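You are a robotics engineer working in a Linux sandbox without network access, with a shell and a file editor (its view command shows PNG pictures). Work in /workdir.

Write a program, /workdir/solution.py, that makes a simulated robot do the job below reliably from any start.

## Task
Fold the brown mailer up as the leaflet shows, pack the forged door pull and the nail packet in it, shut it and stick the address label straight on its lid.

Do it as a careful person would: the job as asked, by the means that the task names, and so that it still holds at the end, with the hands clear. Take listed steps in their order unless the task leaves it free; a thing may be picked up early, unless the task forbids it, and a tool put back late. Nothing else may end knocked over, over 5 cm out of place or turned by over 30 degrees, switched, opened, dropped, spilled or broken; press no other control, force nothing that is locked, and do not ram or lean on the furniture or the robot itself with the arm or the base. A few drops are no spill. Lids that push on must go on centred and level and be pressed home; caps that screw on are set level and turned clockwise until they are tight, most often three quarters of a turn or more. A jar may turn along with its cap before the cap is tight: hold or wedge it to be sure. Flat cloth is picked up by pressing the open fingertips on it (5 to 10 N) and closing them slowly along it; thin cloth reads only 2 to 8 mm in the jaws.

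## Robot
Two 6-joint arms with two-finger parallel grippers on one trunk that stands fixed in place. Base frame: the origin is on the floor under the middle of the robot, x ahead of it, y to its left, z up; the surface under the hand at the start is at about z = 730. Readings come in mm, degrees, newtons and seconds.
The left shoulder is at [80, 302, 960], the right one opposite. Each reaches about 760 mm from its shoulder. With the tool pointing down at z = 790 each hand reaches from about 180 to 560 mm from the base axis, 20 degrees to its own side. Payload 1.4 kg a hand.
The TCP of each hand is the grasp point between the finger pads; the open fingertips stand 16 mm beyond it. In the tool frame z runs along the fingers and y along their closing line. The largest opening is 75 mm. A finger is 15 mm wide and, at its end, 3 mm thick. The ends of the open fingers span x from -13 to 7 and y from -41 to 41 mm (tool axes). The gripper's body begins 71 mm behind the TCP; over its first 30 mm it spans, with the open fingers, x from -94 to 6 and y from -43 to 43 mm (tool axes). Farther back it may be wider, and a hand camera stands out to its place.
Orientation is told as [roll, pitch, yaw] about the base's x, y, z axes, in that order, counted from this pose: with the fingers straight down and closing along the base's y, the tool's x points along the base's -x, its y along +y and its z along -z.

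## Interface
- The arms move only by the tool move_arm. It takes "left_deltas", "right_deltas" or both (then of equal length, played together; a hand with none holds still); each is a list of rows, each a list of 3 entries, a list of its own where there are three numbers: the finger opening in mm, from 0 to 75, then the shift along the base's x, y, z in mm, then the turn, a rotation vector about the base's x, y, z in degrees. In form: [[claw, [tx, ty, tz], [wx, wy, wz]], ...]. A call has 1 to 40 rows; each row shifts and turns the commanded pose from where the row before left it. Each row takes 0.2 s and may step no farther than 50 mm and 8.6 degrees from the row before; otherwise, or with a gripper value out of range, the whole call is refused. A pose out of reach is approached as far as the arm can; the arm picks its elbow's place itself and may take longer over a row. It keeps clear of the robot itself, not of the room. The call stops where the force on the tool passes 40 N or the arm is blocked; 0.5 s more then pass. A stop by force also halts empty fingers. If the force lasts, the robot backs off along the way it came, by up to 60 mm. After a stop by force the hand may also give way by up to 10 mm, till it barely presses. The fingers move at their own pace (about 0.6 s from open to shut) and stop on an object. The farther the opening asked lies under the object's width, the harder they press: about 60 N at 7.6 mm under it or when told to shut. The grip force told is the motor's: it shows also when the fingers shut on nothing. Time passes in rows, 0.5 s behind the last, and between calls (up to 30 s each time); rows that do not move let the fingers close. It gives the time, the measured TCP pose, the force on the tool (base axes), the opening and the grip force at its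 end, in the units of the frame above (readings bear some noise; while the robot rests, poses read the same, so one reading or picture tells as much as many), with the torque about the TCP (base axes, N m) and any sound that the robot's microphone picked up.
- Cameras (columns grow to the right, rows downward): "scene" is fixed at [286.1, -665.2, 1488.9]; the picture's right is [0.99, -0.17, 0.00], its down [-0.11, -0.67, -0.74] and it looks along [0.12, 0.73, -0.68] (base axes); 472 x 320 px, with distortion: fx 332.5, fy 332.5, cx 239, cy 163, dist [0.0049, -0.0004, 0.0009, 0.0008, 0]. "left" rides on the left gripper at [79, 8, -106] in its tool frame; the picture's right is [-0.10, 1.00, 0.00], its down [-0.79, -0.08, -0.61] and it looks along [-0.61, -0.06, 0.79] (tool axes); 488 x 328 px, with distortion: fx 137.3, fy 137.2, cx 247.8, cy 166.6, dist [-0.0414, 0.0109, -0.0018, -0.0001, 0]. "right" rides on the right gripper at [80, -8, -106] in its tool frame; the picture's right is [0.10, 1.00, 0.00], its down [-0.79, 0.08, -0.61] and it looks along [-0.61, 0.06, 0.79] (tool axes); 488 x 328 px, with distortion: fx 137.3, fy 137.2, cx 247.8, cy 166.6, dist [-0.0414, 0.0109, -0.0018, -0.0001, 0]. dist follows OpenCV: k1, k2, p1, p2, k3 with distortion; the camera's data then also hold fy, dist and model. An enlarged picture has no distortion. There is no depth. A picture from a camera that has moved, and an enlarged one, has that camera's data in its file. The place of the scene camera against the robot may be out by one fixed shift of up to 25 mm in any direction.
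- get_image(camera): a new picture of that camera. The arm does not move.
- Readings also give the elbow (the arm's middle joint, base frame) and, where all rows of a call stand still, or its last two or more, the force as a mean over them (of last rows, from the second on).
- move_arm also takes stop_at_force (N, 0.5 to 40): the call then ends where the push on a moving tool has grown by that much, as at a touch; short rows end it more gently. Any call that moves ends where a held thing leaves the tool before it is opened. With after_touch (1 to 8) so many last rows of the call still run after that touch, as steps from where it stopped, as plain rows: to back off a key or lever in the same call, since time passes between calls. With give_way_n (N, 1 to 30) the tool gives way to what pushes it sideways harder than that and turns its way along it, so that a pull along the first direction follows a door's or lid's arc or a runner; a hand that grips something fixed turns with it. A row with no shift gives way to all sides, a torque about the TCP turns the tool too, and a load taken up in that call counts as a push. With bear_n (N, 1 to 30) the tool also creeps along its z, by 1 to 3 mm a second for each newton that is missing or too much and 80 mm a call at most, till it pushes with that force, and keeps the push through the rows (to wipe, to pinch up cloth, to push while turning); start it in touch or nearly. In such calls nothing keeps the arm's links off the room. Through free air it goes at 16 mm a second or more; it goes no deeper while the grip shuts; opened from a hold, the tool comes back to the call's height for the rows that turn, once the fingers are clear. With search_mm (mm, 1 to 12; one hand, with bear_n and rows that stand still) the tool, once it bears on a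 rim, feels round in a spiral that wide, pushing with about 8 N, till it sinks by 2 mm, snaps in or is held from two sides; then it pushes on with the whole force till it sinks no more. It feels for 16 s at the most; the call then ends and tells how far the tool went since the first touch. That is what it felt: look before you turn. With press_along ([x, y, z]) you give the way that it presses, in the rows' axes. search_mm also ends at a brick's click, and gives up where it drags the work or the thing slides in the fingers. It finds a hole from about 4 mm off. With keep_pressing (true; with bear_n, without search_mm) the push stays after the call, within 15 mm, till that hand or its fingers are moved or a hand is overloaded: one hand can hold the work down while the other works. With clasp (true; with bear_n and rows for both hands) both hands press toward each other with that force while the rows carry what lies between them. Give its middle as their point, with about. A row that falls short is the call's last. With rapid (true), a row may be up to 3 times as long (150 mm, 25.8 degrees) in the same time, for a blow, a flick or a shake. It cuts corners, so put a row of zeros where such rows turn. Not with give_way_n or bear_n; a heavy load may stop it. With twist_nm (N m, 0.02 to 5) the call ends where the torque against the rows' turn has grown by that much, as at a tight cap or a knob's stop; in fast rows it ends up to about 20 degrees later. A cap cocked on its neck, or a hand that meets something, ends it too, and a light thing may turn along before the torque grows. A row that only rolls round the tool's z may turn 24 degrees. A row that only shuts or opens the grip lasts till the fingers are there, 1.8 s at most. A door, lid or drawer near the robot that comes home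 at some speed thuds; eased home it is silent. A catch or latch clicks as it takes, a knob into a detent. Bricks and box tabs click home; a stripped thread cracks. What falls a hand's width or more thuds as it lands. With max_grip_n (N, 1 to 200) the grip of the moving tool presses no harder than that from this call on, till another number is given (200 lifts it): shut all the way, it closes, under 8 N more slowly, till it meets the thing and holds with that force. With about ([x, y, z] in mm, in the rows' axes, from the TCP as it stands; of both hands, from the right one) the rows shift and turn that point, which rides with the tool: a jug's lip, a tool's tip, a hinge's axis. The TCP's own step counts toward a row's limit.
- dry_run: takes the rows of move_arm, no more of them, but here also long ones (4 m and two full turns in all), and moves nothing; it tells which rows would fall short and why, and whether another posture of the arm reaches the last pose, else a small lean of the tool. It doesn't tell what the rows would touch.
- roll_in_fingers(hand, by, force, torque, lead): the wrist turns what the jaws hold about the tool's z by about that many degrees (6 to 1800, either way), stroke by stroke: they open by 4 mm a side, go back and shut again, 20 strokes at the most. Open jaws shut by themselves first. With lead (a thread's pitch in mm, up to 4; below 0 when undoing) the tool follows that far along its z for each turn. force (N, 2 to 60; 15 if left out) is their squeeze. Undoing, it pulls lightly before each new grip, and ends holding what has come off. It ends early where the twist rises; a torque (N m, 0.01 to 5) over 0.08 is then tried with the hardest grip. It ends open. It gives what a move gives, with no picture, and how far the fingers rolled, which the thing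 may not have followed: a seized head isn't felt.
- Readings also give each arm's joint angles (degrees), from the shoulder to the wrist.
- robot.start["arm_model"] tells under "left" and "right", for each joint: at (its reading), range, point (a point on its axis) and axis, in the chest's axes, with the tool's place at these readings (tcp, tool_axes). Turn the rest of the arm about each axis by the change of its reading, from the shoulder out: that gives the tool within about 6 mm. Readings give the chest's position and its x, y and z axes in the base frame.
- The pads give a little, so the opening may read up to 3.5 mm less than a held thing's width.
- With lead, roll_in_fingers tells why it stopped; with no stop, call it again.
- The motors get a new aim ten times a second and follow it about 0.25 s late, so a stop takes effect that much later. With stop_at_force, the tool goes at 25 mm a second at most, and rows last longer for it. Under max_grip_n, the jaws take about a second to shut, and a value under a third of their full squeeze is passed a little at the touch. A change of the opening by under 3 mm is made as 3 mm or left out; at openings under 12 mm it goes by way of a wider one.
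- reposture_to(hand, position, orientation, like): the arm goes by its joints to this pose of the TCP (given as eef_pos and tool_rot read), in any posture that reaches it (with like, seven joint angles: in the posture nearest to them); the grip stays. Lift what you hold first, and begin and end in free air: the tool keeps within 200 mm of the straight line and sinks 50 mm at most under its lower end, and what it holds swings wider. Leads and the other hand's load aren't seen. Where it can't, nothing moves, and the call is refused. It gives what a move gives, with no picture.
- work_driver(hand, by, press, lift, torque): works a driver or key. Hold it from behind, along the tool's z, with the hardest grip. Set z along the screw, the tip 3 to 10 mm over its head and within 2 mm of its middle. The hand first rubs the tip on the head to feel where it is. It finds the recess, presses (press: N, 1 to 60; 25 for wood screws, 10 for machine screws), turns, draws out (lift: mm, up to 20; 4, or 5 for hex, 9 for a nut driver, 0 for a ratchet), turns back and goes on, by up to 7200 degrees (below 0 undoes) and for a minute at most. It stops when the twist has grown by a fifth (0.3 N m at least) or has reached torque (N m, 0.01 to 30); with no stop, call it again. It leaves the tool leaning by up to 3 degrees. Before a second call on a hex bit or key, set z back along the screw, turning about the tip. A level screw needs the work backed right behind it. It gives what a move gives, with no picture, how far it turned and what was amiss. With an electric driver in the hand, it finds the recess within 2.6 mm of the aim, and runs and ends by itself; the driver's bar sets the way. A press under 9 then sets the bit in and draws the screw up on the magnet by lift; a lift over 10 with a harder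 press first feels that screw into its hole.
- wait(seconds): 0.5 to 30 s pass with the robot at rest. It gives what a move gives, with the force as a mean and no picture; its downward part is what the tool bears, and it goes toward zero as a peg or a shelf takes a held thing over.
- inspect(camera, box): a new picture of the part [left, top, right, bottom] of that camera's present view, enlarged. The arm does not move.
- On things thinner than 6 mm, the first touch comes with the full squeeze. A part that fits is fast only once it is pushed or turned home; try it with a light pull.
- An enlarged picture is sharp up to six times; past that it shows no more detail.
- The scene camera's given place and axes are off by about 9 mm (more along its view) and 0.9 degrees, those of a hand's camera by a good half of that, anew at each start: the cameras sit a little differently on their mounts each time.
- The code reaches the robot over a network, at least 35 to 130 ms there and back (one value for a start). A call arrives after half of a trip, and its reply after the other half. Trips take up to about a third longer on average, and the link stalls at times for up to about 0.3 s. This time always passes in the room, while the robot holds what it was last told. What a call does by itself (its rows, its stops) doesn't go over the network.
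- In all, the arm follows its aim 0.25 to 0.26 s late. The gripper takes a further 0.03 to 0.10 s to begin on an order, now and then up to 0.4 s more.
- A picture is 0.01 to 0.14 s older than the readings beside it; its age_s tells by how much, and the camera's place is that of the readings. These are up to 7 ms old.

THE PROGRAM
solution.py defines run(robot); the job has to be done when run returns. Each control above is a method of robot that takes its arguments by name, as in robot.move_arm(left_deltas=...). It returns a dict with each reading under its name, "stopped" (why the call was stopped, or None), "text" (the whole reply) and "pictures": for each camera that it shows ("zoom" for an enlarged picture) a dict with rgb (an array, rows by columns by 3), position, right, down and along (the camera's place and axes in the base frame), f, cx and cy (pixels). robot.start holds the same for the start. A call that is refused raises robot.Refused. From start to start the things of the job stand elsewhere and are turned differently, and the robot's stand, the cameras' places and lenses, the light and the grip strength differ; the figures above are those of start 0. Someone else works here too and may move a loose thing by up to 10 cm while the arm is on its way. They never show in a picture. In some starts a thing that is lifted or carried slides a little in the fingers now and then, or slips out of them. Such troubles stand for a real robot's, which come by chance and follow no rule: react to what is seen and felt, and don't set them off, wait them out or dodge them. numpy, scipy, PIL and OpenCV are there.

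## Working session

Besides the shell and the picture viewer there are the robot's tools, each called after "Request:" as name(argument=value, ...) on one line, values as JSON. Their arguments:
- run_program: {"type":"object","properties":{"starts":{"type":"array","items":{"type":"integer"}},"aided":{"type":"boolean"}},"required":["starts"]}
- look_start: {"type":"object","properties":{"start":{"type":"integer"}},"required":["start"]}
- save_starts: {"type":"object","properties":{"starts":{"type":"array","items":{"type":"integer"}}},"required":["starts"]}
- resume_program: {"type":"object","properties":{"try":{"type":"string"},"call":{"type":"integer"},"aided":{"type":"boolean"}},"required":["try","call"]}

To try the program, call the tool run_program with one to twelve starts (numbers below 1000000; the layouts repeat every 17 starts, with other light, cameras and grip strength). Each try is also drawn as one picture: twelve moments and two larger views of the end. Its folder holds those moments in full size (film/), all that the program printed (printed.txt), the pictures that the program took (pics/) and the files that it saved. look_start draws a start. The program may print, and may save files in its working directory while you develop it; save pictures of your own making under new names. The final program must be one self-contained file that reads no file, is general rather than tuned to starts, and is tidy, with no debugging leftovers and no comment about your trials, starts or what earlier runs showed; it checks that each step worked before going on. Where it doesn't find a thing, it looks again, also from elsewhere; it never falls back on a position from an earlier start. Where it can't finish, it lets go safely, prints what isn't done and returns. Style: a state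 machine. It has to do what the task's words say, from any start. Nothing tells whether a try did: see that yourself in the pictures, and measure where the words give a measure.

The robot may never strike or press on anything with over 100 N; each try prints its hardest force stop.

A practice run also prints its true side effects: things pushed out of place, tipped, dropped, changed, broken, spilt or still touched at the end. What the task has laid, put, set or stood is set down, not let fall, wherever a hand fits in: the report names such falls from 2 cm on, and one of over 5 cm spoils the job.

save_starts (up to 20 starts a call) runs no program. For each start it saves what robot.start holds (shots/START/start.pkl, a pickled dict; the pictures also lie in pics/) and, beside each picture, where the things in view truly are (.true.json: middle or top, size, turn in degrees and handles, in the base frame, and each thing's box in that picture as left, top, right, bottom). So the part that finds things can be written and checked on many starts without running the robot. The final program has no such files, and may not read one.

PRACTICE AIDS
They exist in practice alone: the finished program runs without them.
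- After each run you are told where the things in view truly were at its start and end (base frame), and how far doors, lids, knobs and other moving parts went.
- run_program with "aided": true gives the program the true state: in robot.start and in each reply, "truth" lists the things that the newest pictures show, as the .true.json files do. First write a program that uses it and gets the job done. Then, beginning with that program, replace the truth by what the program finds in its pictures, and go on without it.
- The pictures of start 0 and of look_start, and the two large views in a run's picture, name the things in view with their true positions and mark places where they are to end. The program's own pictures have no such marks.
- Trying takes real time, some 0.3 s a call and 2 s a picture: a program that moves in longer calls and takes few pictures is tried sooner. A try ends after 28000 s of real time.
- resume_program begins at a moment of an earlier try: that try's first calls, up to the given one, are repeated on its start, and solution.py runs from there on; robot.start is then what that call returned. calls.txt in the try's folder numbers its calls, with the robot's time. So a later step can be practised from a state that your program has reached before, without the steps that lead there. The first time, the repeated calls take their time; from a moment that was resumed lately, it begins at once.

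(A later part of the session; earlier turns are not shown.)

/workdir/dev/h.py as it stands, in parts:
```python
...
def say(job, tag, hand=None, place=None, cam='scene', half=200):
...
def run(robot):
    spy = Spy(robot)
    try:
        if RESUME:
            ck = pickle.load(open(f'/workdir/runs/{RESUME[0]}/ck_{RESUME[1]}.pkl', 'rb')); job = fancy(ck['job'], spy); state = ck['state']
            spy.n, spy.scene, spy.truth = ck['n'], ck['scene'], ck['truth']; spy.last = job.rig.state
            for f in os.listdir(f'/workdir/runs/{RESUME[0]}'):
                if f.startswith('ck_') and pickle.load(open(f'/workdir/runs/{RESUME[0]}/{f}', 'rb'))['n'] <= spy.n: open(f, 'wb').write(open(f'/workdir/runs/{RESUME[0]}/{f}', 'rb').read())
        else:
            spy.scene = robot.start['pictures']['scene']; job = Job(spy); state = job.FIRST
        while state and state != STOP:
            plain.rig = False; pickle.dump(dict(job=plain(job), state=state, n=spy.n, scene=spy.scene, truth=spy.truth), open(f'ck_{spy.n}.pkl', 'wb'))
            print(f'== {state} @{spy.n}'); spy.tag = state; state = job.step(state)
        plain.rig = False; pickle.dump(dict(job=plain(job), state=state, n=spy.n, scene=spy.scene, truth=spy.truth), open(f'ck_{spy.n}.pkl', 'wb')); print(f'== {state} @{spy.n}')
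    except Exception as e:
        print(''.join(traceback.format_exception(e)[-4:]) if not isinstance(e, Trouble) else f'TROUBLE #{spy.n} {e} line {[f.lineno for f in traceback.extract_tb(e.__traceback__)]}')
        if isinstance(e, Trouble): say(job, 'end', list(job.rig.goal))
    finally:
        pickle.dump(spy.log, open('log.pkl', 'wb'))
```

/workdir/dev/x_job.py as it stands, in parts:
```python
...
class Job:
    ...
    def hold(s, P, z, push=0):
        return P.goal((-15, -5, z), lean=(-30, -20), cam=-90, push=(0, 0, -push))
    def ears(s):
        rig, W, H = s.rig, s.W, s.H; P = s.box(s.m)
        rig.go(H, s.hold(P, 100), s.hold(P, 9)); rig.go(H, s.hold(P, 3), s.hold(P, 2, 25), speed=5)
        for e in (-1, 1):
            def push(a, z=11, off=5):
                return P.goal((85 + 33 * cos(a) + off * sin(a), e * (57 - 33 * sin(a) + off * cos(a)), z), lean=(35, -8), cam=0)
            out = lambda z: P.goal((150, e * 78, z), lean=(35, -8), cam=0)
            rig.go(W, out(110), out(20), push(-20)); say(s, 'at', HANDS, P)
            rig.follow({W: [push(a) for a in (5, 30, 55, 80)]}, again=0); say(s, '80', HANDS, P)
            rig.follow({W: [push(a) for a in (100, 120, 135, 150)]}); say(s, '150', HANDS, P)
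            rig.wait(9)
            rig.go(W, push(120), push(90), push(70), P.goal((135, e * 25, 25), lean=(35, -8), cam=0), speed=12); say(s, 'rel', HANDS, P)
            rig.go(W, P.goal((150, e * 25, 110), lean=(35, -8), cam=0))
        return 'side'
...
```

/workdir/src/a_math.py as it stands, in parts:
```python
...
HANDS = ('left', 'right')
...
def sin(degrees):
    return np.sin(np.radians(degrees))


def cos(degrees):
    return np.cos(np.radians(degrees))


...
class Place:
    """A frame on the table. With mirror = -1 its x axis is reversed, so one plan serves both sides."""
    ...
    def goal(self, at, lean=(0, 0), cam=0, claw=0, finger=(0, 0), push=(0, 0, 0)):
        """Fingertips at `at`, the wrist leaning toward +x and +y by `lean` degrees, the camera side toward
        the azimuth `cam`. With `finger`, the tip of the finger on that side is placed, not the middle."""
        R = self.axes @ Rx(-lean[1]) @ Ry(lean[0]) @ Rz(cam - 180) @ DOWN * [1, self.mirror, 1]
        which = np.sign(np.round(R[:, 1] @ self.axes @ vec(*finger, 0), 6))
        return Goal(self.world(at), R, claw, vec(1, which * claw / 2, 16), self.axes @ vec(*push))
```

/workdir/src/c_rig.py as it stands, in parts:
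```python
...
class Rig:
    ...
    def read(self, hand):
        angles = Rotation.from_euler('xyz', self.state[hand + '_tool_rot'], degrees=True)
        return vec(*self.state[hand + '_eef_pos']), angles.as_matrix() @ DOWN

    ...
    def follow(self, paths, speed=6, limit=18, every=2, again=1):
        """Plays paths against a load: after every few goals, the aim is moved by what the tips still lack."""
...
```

```bash
cd /workdir
python3 - <<'E'
s=open('dev/x_job.py').read()
s=s.replace("""            def push(a, z=11, off=5):
                return P.goal((85 + 33 * cos(a) + off * sin(a), e * (57 - 33 * sin(a) + off * cos(a)), z), lean=(35, -8), cam=0)
            out = lambda z: P.goal((150, e * 78, z), lean=(35, -8), cam=0)
""","""            def push(a, z=15, off=5):
                return P.goal((85 + 39 * cos(a) + off * sin(a), e * (57 - 39 * sin(a) + off * cos(a)), z), lean=(40, np.interp(a, (40, 110), (-22 if e < 0 else 0, -8))), cam=0)
            out = lambda z: P.goal((150, e * 80, z), lean=(40, -22 if e < 0 else 0), cam=0)
""").replace("s.hold(P, 2, 25)","s.hold(P, 2, 20)").replace("""(5, 30, 55, 80)]}, again=0); say(s, '80', HANDS, P)""","""(5, 25, 45)]}, again=0, every=3); say(s, '45', HANDS, P)
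            rig.follow({W: [push(a) for a in (65, 85)]}, again=0); say(s, '85', HANDS, P)""").replace("lean=(35, -8), cam=0","lean=(40, -8), cam=0")
open('dev/x_job.py','w').write(s)
s=open('dev/h.py').read()
s=s.replace("if isinstance(e, Trouble): say(job, 'end', list(job.rig.goal))","if isinstance(e, Trouble): say(job, 'end', list(job.rig.goal), Place((0, 0), 0, getattr(job, 'm', 1)))")
open('dev/h.py','w').write(s)
E
STOP=side ./b 040_start9 103; python3 dev/mock2.py
```

```text
 []
mock 134 calls 186 sMOCK 107 [137] {'body left': (-8, '')}
MOCK 109 [138] {'body left': (-1, '')}
```

Request:
resume_program(try="040_start9", call=103, aided=true)

```text
start 9: the program ran to its end; ended at 206 s after 31 calls; force stops 0; side effects: pc box is still touched; picture: runs/041_start9/film.png
truly, at the start (base frame, mm): brown mailer middle [415.0, 78.0, 731.0], turned -111.0 degrees; forged door pull middle [519.0, 365.0, 744.0], turned 118.0 degrees; brown mailer inside top [419.0, 77.0, 733.0], turned -111.0 degrees; nail packet middle [407.0, 354.0, 739.0], turned 157.0 degrees; address label middle [586.0, -218.0, 805.0], turned -87.0 degrees; brown mailer left front ear middle [381.0, 207.0, 731.0], turned to -0.0 degrees (shut 90.0, open 0.0); brown mailer right front ear middle [303.0, 5.0, 731.0], turned to -0.0 degrees (shut 90.0, open 0.0); brown mailer left inner wall middle [477.0, 238.0, 731.0], turned to 0.0 degrees (shut 90.0, open 0.0); brown mailer right inner wall middle [353.0, -82.0, 731.0], turned to 0.0 degrees (shut 90.0, open 0.0); brown mailer left wall top middle [466.0, 211.0, 731.0], turned to 0.0 degrees (shut 90.0, open 0.0); brown mailer right wall top middle [363.0, -55.0, 731.0], turned to 0.0 degrees (shut 90.0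, open 0.0); brown mailer left outer wall middle [456.0, 184.0, 731.0], turned to -0.0 degrees (shut 90.0, open 0.0); brown mailer right outer wall middle [374.0, -28.0, 731.0], turned to -0.0 degrees (shut 90.0, open 0.0); brown mailer front wall middle [341.0, 107.0, 731.0], turned to 0.0 degrees (shut 90.0, open 0.0); brown mailer right back ear middle [449.0, -51.0, 731.0], turned to 0.0 degrees (shut 90.0, open 0.0); brown mailer left back ear middle [527.0, 151.0, 731.0], turned to 0.0 degrees (shut 90.0, open 0.0)
truly, at the end (base frame, mm): brown mailer middle [387.0, 46.0, 731.0], turned -90.0 degrees; forged door pull middle [519.0, 365.0, 744.0], turned 118.0 degrees; brown mailer inside top [391.0, 46.0, 733.0], turned -90.0 degrees; nail packet middle [407.0, 354.0, 739.0], turned 157.0 degrees; address label middle [586.0, -218.0, 805.0], turned -87.0 degrees; brown mailer front wall middle [327.0, 47.0, 756.0], turned to 75.0 degrees (shut 90.0, open 0.0); brown mailer back wall middle [452.0, 46.0, 755.0], turned to 64.0 degrees (shut 90.0, open 0.0); brown mailer right outer wall middle [386.0, -68.0, 732.0], turned to 0.1 degrees (shut 90.0, open 0.0); brown mailer right front ear middle [326.0, -62.0, 755.0], turned to -1.0 degrees (shut 90.0, open 0.0); brown mailer left lid wing middle [499.0, 141.0, 819.0], turned to -1.4 degrees (shut 90.0, open 0.0); brown mailer right back ear middle [451.0, -63.0, 753.0], turned to -0.5 degrees (shut 90.0, open 0.0); brown mailer left front ear middle [350.0, 131.0, 761.0], turned to 91.0 degrees (shut 90.0, open 0.0); brown mailer left back ear middle [431.0, 132.0, 763.0], turned to 86.2 degrees (shut 90.0, open 0.0); brown mailer right wall top middle [386.0, -97.0, 732.0], turned to -0.0 degrees (shut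 90.0, open 0.0); brown mailer left wall top middle [388.0, 189.0, 732.0], turned to -0.0 degrees (shut 90.0, open 0.0); brown mailer left inner wall middle [388.0, 217.0, 732.0], turned to -0.0 degrees (shut 90.0, open 0.0)
truly, parts that move: brown mailer left front ear turns from 90 (shut) to 0 (open) degrees: -0 at the start, -1 to 155.8 on the way, 91 at the end; brown mailer right front ear turns from 90 (shut) to 0 (open) degrees: -0 at the start, -1 to -0 on the way, -1 at the end; brown mailer left inner wall turns from 90 (shut) to 0 (open) degrees: 0 at the start, 0 to 0 on the way, -0 at the end; brown mailer right inner wall turns from 90 (shut) to 0 (open) degrees: 0 at the start, 0 to 0 on the way, -0 at the end; brown mailer left wall top turns from 90 (shut) to 0 (open) degrees: 0 at the start, 0 to 0 on the way, -0 at the end; brown mailer right wall top turns from 90 (shut) to 0 (open) degrees: 0 at the start, 0 to 0 on the way, -0 at the end; brown mailer left outer wall turns from 90 (shut) to 0 (open) degrees: -0 at the start, -0 to 0.4 on the way, 0.4 at the end; brown mailer right outer wall turns from 90 (shut) to 0 (open) degrees: -0 at the start, -0 to 0.1 on the way, 0.1 at the end
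== ears @103
#104 148s look | fw81 bw73 tf9 l-12 [386, 42, 731] -90 
#108 160s at l[116.5 -79.3  14.3][117 -80  14] F[ 2 -2  3] g0.0 r[-17.7 -10.5  -1.8][-13  -5   6] F[-10  -3  29] g0.0 | fw81 bw73 tf9 l-12 [386, 44, 731] -90 
#110 163s 45 l[114.7 -35.1  13.9][115 -38  13] F[ 2 -4  2] g0.0 r[-17.4 -10.4  -1.7][-12  -4   6] F[-8 -3 29] g0.0 | lfe38 fw83 bw73 tf9 l-12 [386, 44, 731] -90 
#112 164s 85 l[ 93.  -14.1  16.6][ 94 -16  15] F[ 3 -4  2] g0.0 r[-17.3 -10.4  -1.6][-13  -5   6] F[-9 -4 28] g0.0 | lfe86 fw81 bw73 tf9 l-12 [386, 44, 731] -90 
#116 168s 150 l[ 51.8 -34.6  14.8][ 53 -36  14] F[ 0  0 -4] g0.0 r[-17.1 -11.3  -1.4][-12  -6   6] F[-10  -3  29] g0.0 | lfe154 fw75 bw73 tf9 l-12 [387, 44, 731] -90 
#119 180s rel l[132.4 -20.7  24.8][132 -22  24] F[-2  0 -4] g0.0 r[-17.4 -11.   -1.1][-12  -5   7] F[-9 -3 28] g0.0 | lfe91 fw75 bw73 tf9 l-12 [387, 45, 731] -90 
#122 184s at l[117.8  74.7  18.1][118  75  19] F[ 1 -1  4] g0.0 r[-17.1 -10.8  -0.8][-12  -5   7] F[-9 -3 29] g0.0 | lfe91 fw75 bw72 tf9 l-12 [387, 45, 731] -90 
#124 187s 45 l[111.4  37.   16.7][112  42  18] F[ 1  6 -2] g0.0 r[-17.1 -10.7  -0.6][-12  -5   7] F[-10  -3  29] g0.0 | lfe91 fw75 lbe50 bw86 tf9 l-12 [387, 45, 731] -90 
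#126 189s 85 l[90.8 14.2 12.9][91 17 14] F[ 1  5 -3] g0.0 r[-17.  -10.6  -0.6][-12  -4   7] F[-10  -2  28] g0.0 | lfe91 fw75 lbe89 bw76 tf9 l-12 [387, 45, 731] -90 
#130 192s 150 l[49.6 32.1 15.5][50 33 16] F[1 1 2] g0.0 r[-17.9 -10.5  -0.4][-13  -4   7] F[-9 -3 28] g0.0 | lfe91 fw75 lbe147 bw68 tf9 l-14 [387, 46, 731] -90 
#133 204s rel l[132.   24.2  23.5][132  27  24] F[-1  5 -3] g0.0 r[-16.9 -10.1  -0.3][-12  -5   7] F[-9 -3 27] g0.0 | lfe91 fw75 lbe86 bw64 tf9 l-14 [387, 46, 731] -90 
== side @134
```

```bash
cd /workdir; ls; wc -l src/*.py dev/*.py
```

```text
b
dev
mk
mont.py
pics
pv
rect.py
runs
shots
solution.py
src
start0
v
   95 src/a_math.py
  105 src/b_arm.py
   95 src/c_rig.py
   89 dev/base.py
   51 dev/cal1.py
   11 dev/e1.py
   18 dev/e10.py
   11 dev/e2.py
   13 dev/e3.py
   26 dev/e4.py
   14 dev/e5.py
   30 dev/e6.py
   41 dev/e7.py
   14 dev/e8.py
   11 dev/e9.py
   55 dev/flat.py
   52 dev/fr.py
   23 dev/g1.py
   16 dev/g2.py
   24 dev/g3.py
   72 dev/h.py
   30 dev/kin.py
   30 dev/lay.py
   34 dev/mock.py
   50 dev/mock2.py
   19 dev/t1.py
    9 dev/t2.py
   16 dev/t3.py
   31 dev/t4.py
   24 dev/t5.py
   41 dev/t6.py
   41 dev/t7.py
  171 dev/x_job.py
 1362 total
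```

```bash
cd /workdir; cat src/a_math.py src/b_arm.py src/c_rig.py
```

```text
from collections import namedtuple

import cv2
import numpy as np
from scipy.spatial.transform import Rotation

TABLE = 730.0
HANDS = ('left', 'right')
OTHER = {'left': 'right', 'right': 'left'}
SIDE = {'left': 1, 'right': -1}
UP = np.array([0.0, 0.0, 1.0])
DOWN = np.diag([-1.0, 1.0, -1.0])


class Trouble(Exception):
    """A step did not go as it should."""


def vec(*values):
    return np.array(values, float)


def norm(v):
    return np.linalg.norm(v, axis=-1)


def unit(v):
    return v / np.maximum(norm(v), 1e-9)[..., None]


def sin(degrees):
    return np.sin(np.radians(degrees))


def cos(degrees):
    return np.cos(np.radians(degrees))


def wrap(degrees):
    return (degrees + 180.0) % 360.0 - 180.0


def azimuth(v):
    return np.degrees(np.arctan2(v[..., 1], v[..., 0]))


def turn(rotvec):
    """Rotation matrix of a rotation vector in degrees."""
    return cv2.Rodrigues(np.radians(np.asarray(rotvec, float)))[0]


def turn_of(R):
    """Rotation vector, in degrees, of a rotation matrix."""
    return Rotation.from_matrix(R).as_rotvec(degrees=True)


def Rx(a):
    return turn([a, 0, 0])


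def Ry(a):
    return turn([0, a, 0])


def Rz(a):
    return turn([0, 0, a])


# A pose for one hand: the tool point `tip` is to be at p with the tool's axes R, pushing with `push` newtons.
Goal = namedtuple('Goal', 'p R claw tip push')


class Place:
    """A frame on the table. With mirror = -1 its x axis is reversed, so one plan serves both sides."""

    def __init__(self, xy, yaw, mirror=1):
        self.xy, self.yaw, self.mirror = vec(*xy[:2]), wrap(yaw), mirror
        self.origin = vec(*self.xy, TABLE)
        self.axes = Rz(yaw) * [mirror, 1, 1]

    def mirrored(self, mirror):
        return Place(self.xy, self.yaw, mirror)

    def world(self, points):
        return np.asarray(points, float) @ self.axes.T + self.origin

    def local(self, points):
        return (np.asarray(points, float) - self.origin) @ self.axes

    def goal(self, at, lean=(0, 0), cam=0, claw=0, finger=(0, 0), push=(0, 0, 0)):
        """Fingertips at `at`, the wrist leaning toward +x and +y by `lean` degrees, the camera side toward
        the azimuth `cam`. With `finger`, the tip of the finger on that side is placed, not the middle."""
        R = self.axes @ Rx(-lean[1]) @ Ry(lean[0]) @ Rz(cam - 180) @ DOWN * [1, self.mirror, 1]
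        which = np.sign(np.round(R[:, 1] @ self.axes @ vec(*finger, 0), 6))
        return Goal(self.world(at), R, claw, vec(1, which * claw / 2, 16), self.axes @ vec(*push))


# ---------------------------------------------------------------- arms

JOINTS = [0, 1, 3, 4, 5, 6]
JOINT_STIFFNESS = vec(250, 300, 300, 30, 25, 9)
FLEX = vec(0.05, 0.05, 0.15, 0.35, 0.35, 0.35)
# Balls (x, y, z, radius) that cover the gripper, in the tool frame.
GRIPPER = vec((1, 0, 12, 4), (-5, 0, -6, 12), (-15, 0, -28, 20), (-30, 0, -52, 24), (-70, 0, -56, 18),
              (-8, 29, -84, 15), (-8, -29, -84, 15), (-80, 29, -84, 15), (-80, -29, -84, 15),
              (-44, 29, -84, 15), (-44, -29, -84, 15), (-43, 0, -115, 32), (35, 0, -125, 10), (86, 0, -122, 19))
ARM_RADII = vec(26, 33, 50, 34, 33)
RADII = np.r_[GRIPPER[:, 3], ARM_RADII]


class Arm:
    """Kinematics of one arm, and the map between its readings and where the tool truly is."""

    def __init__(self, start, hand):
        model = start['arm_model'][hand]
        chest, origin = np.array(start['chest axes']).T, np.array(start['chest position'])
        self.q0 = np.array(model['at'])[JOINTS]
        self.range = np.array(model['range'])[JOINTS]
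        self.points = np.array(model['point'])[JOINTS] @ chest.T + origin
        self.axes = unit(np.array(model['axis'])[JOINTS] @ chest.T)
        self.p0 = chest @ model['tcp'] + origin
        self.R0 = Rotation.from_matrix(chest @ np.array(model['tool_axes']).T).as_matrix()
        P, A = self.points, self.axes
        wrist = P[4] + A[4] * ((P[5] - P[4]) @ A[4])
        self.shoulder = P[0]
        self.sense = np.sign(A[0, 2])
        self.lengths = norm((P[1] - P[0])[:2]), norm(P[2] - P[1]), norm(P[3] - P[2]), norm(wrist - P[3])
        self.wrist = self.R0.T @ (wrist - self.p0)
        self.zero = np.zeros(6)
        self.zero = self.q0 - self.solve(self.p0, self.R0)[0]
        self.offset = np.zeros(6)
        self.sag = vec(0, 0, 0.3, 0.35, 0.15, 0)
        self.shift = np.zeros(3)
        self.yaw = 0.0

    def forward(self, q):
        """TCP, tool axes, joint axes and points on them."""
        R, t, axes, points = np.eye(3), np.zeros(3), [], []
        for axis, point, change in zip(self.axes, self.points, q - self.q0):
            axes.append(R @ axis)
            points.append(R @ point + t)
            step = turn(axis * change)
            t, R = t + R @ (point - step @ point), R @ step
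        return R @ self.p0 + t, R @ self.R0, np.array(axes), np.array(points)

    def solve(self, p, R):
        """Joint angles, room to the nearest limit (about degrees) and covering balls, for any batch of poses."""
        r0, l1, l2, l3 = self.lengths
        wrist = p + R @ self.wrist
        out = unit((wrist - self.shoulder) * [1, 1, 0])
        z = R[..., 2]
        side = np.arcsin(np.clip((z * np.cross(UP, out)).sum(-1), -1, 1))
        pitch = np.arctan2((z * out).sum(-1), z[..., 2]) % (2 * np.pi)
        s, c = np.sin(pitch)[..., None], np.cos(pitch)[..., None]
        knuckle, across = wrist - l3 * (s * out + c * UP), s * UP - c * out
        root = vec(*self.shoulder[:2], self.points[1, 2]) + r0 * out
        span = knuckle - root
        slack = l1 + l2 - norm(span)
        length = np.minimum(norm(span), l1 + l2 - 1e-6)
        bend = np.arccos(np.clip((length ** 2 - l1 ** 2 - l2 ** 2) / (2 * l1 * l2), -1, 1))
        lift = np.arctan2((span * out).sum(-1), span[..., 2]) - np.arcsin(np.minimum(l2 * np.sin(bend) / length, 1))
        roll = np.arctan2((R[..., 1] * across).sum(-1), -(R[..., 0] * across).sum(-1))
        q = np.degrees(np.stack([self.sense * np.radians(azimuth(out)), lift, bend, pitch - lift - bend,
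                                 -self.sense * side, self.sense * roll], -1)) + self.zero
        room = np.minimum(np.minimum(q - self.range[:, 0], self.range[:, 1] - q).min(-1), 0.7 * slack)
        back = unit(root + l1 * (np.sin(lift)[..., None] * out + np.cos(lift)[..., None] * UP) - knuckle)
        links = np.stack([knuckle + 130 * back, knuckle + 70 * back, knuckle - 9 * back, wrist, wrist + 70 * across], -2)
        balls = np.concatenate([p[..., None, :] + GRIPPER[:, :3] @ np.swapaxes(R, -1, -2), links], -2)
        return q, room, balls

    def loads(self, q):
        """TCP, tool axes, Jacobian (per degree) and gravity torques."""
        p, R, A, P = self.forward(q)
        masses = [(1, 1.3, (P[1] + P[2]) / 2), (2, 1.0, (P[2] + P[3]) / 2), (3, 0.45, P[4]), (4, 0.4, P[5]),
                  (5, 0.6, p + R @ [-43, 0, -90])]
        torque = np.zeros(6)
        for link, mass, centre in masses:
            torque[:link + 1] += (A * np.cross(centre - P, -9.81e-3 * mass * UP)).sum(1)[:link + 1]
        return p, R, np.vstack([np.radians(np.cross(A, p - P).T), A.T]), torque

    def truly(self, p, R, load=np.zeros(3)):
        """Where the tool is when it reads p, R and bears this load."""
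        _, _, jacobian, torque = self.loads(self.solve(p, R)[0])
        error = jacobian @ (self.offset + self.sag * torque + FLEX * (np.degrees(jacobian[:3].T) @ load) / 1000)
        swing = np.cross(np.radians(self.yaw) * UP, p - [400, 0, 0])
        return p + error[:3] + self.shift + swing, turn(error[3:] + self.yaw * UP) @ R

    def reading(self, goal):
        """The pose to command for a goal."""
        p, R = goal.p - goal.R @ goal.tip, goal.R
        a, B = p, R
        for _ in range(3):
            got, axes = self.truly(a, B)
            a, B = a + p - got, R @ axes.T @ B
        if goal.push.any():
            jacobian = self.loads(self.solve(a, B)[0])[2]
            lever = np.degrees(jacobian[:3].T) + np.cross(jacobian[3:].T, B @ goal.tip)
            give = jacobian @ np.degrees(lever @ goal.push / 1000 / JOINT_STIFFNESS)
            a, B = a + give[:3], turn(give[3:]) @ B
        return a, B


# ---------------------------------------------------------------- moving

class Rig:
    """Both arms, moved by goals."""

    def __init__(self, robot):
        self.robot, self.state = robot, robot.start
        self.arms = {h: Arm(robot.start, h) for h in HANDS}
        self.command = {h: self.read(h) for h in HANDS}
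        self.claw = {h: float(np.clip(round(self.width(h)), 0, 75)) for h in HANDS}
        self.goal = {}

    def read(self, hand):
        angles = Rotation.from_euler('xyz', self.state[hand + '_tool_rot'], degrees=True)
        return vec(*self.state[hand + '_eef_pos']), angles.as_matrix() @ DOWN

    def pose(self, hand, loaded=False):
        return self.arms[hand].truly(*self.read(hand), self.force(hand) * loaded)

    def tip(self, hand, loaded=False):
        p, R = self.pose(hand, loaded)
        return p + R @ self.goal[hand].tip

    def force(self, hand):
        return vec(*self.state[hand + '_wrist_force'])

    def width(self, hand):
        return self.state[hand + '_gripper_width']

    def rows(self, paths, speed, spin):
        """Cuts the paths, played together, into rows; gives the rows and the pose after each."""
        now = dict(self.command)
        rows, poses = {h: [] for h in paths}, {h: [] for h in paths}
        for i in range(max(map(len, paths.values()))):
            goals = {h: path[min(i, len(path) - 1)] for h, path in paths.items()}
            ends = {h: self.arms[h].reading(goal) for h, goal in goals.items()}
            steps = {h: (p - now[h][0], turn_of(R @ now[h][1].T)) for h, (p, R) in ends.items()}
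            count = int(max(max(norm(d) / speed, norm(w) / spin) for d, w in steps.values())) + 1
            for h, (d, w) in steps.items():
                for k in range(1, count + 1):
                    rows[h].append([float(goals[h].claw), (d / count).tolist(), (w / count).tolist()])
                    poses[h].append((now[h][0] + d * k / count, turn(w * k / count) @ now[h][1]))
                now[h] = ends[h]
        return rows, poses

    def move(self, paths, speed=30, spin=7, **options):
        """Plays a list of goals for each hand named; speed and spin are mm and degrees a row."""
        rows, poses = self.rows(paths, speed, spin)
        self.goal.update({h: path[-1] for h, path in paths.items()})
        for first in range(0, len(next(iter(rows.values()))), 40):
            part = slice(first, first + 40)
            self.state = self.robot.move_arm(**{h + '_deltas': rows[h][part] for h in paths}, **options)
            short = [f'{key} {self.state[key]}' for key in self.state if 'out of reach' in key]
            for h in paths:
                self.command[h], self.claw[h] = poses[h][part][-1], rows[h][part][-1][0]
            if self.state['stopped'] or short:
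                self.command.update({h: self.read(h) for h in paths})
                raise Trouble(self.state['stopped'] or short[0])

    def go(self, hand, *goals, **options):
        self.move({hand: list(goals)}, **options)

    def follow(self, paths, speed=6, limit=18, every=2, again=1):
        """Plays paths against a load: after every few goals, the aim is moved by what the tips still lack."""
        bias = {h: np.zeros(3) for h in paths}
        count = max(map(len, paths.values()))
        for first in [*range(0, count, every), *[count] * again]:
            part = {h: path[first:first + every] or path[-1:] for h, path in paths.items()}
            self.move({h: [g._replace(p=g.p + bias[h]) for g in goals] for h, goals in part.items()}, speed)
            for h, goals in part.items():
                total = bias[h] + 0.8 * (goals[-1].p - self.tip(h))
                bias[h] = total * min(1, limit / max(norm(total), 1e-6))

    def press(self, goals, force):
        """Lowers each hand from its goal till it bears with this force; gives how far each aim was lowered."""
        depth = {h: 0.0 for h in goals}
        for _ in range(10):
            self.move({h: [g._replace(p=g.p - depth[h] * UP)] for h, g in goals.items()}, speed=3)
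            light = [h for h in goals if self.force(h)[2] < force]
            if not light:
                return depth
            for h in light:
                depth[h] += np.clip((force + 4 - self.force(h)[2]) / 4, 1.5, 2.5)
        raise Trouble('no surface under the fingers')

    def grip(self, hand, claw):
        self.goal[hand] = self.goal[hand]._replace(claw=claw)
        self.claw[hand] = claw
        self.state = self.robot.move_arm(**{hand + '_deltas': [[float(claw), [0, 0, 0], [0, 0, 0]]] * 2})
        return self.width(hand)

    def wait(self, seconds):
        self.state = self.robot.wait(seconds=seconds)
```

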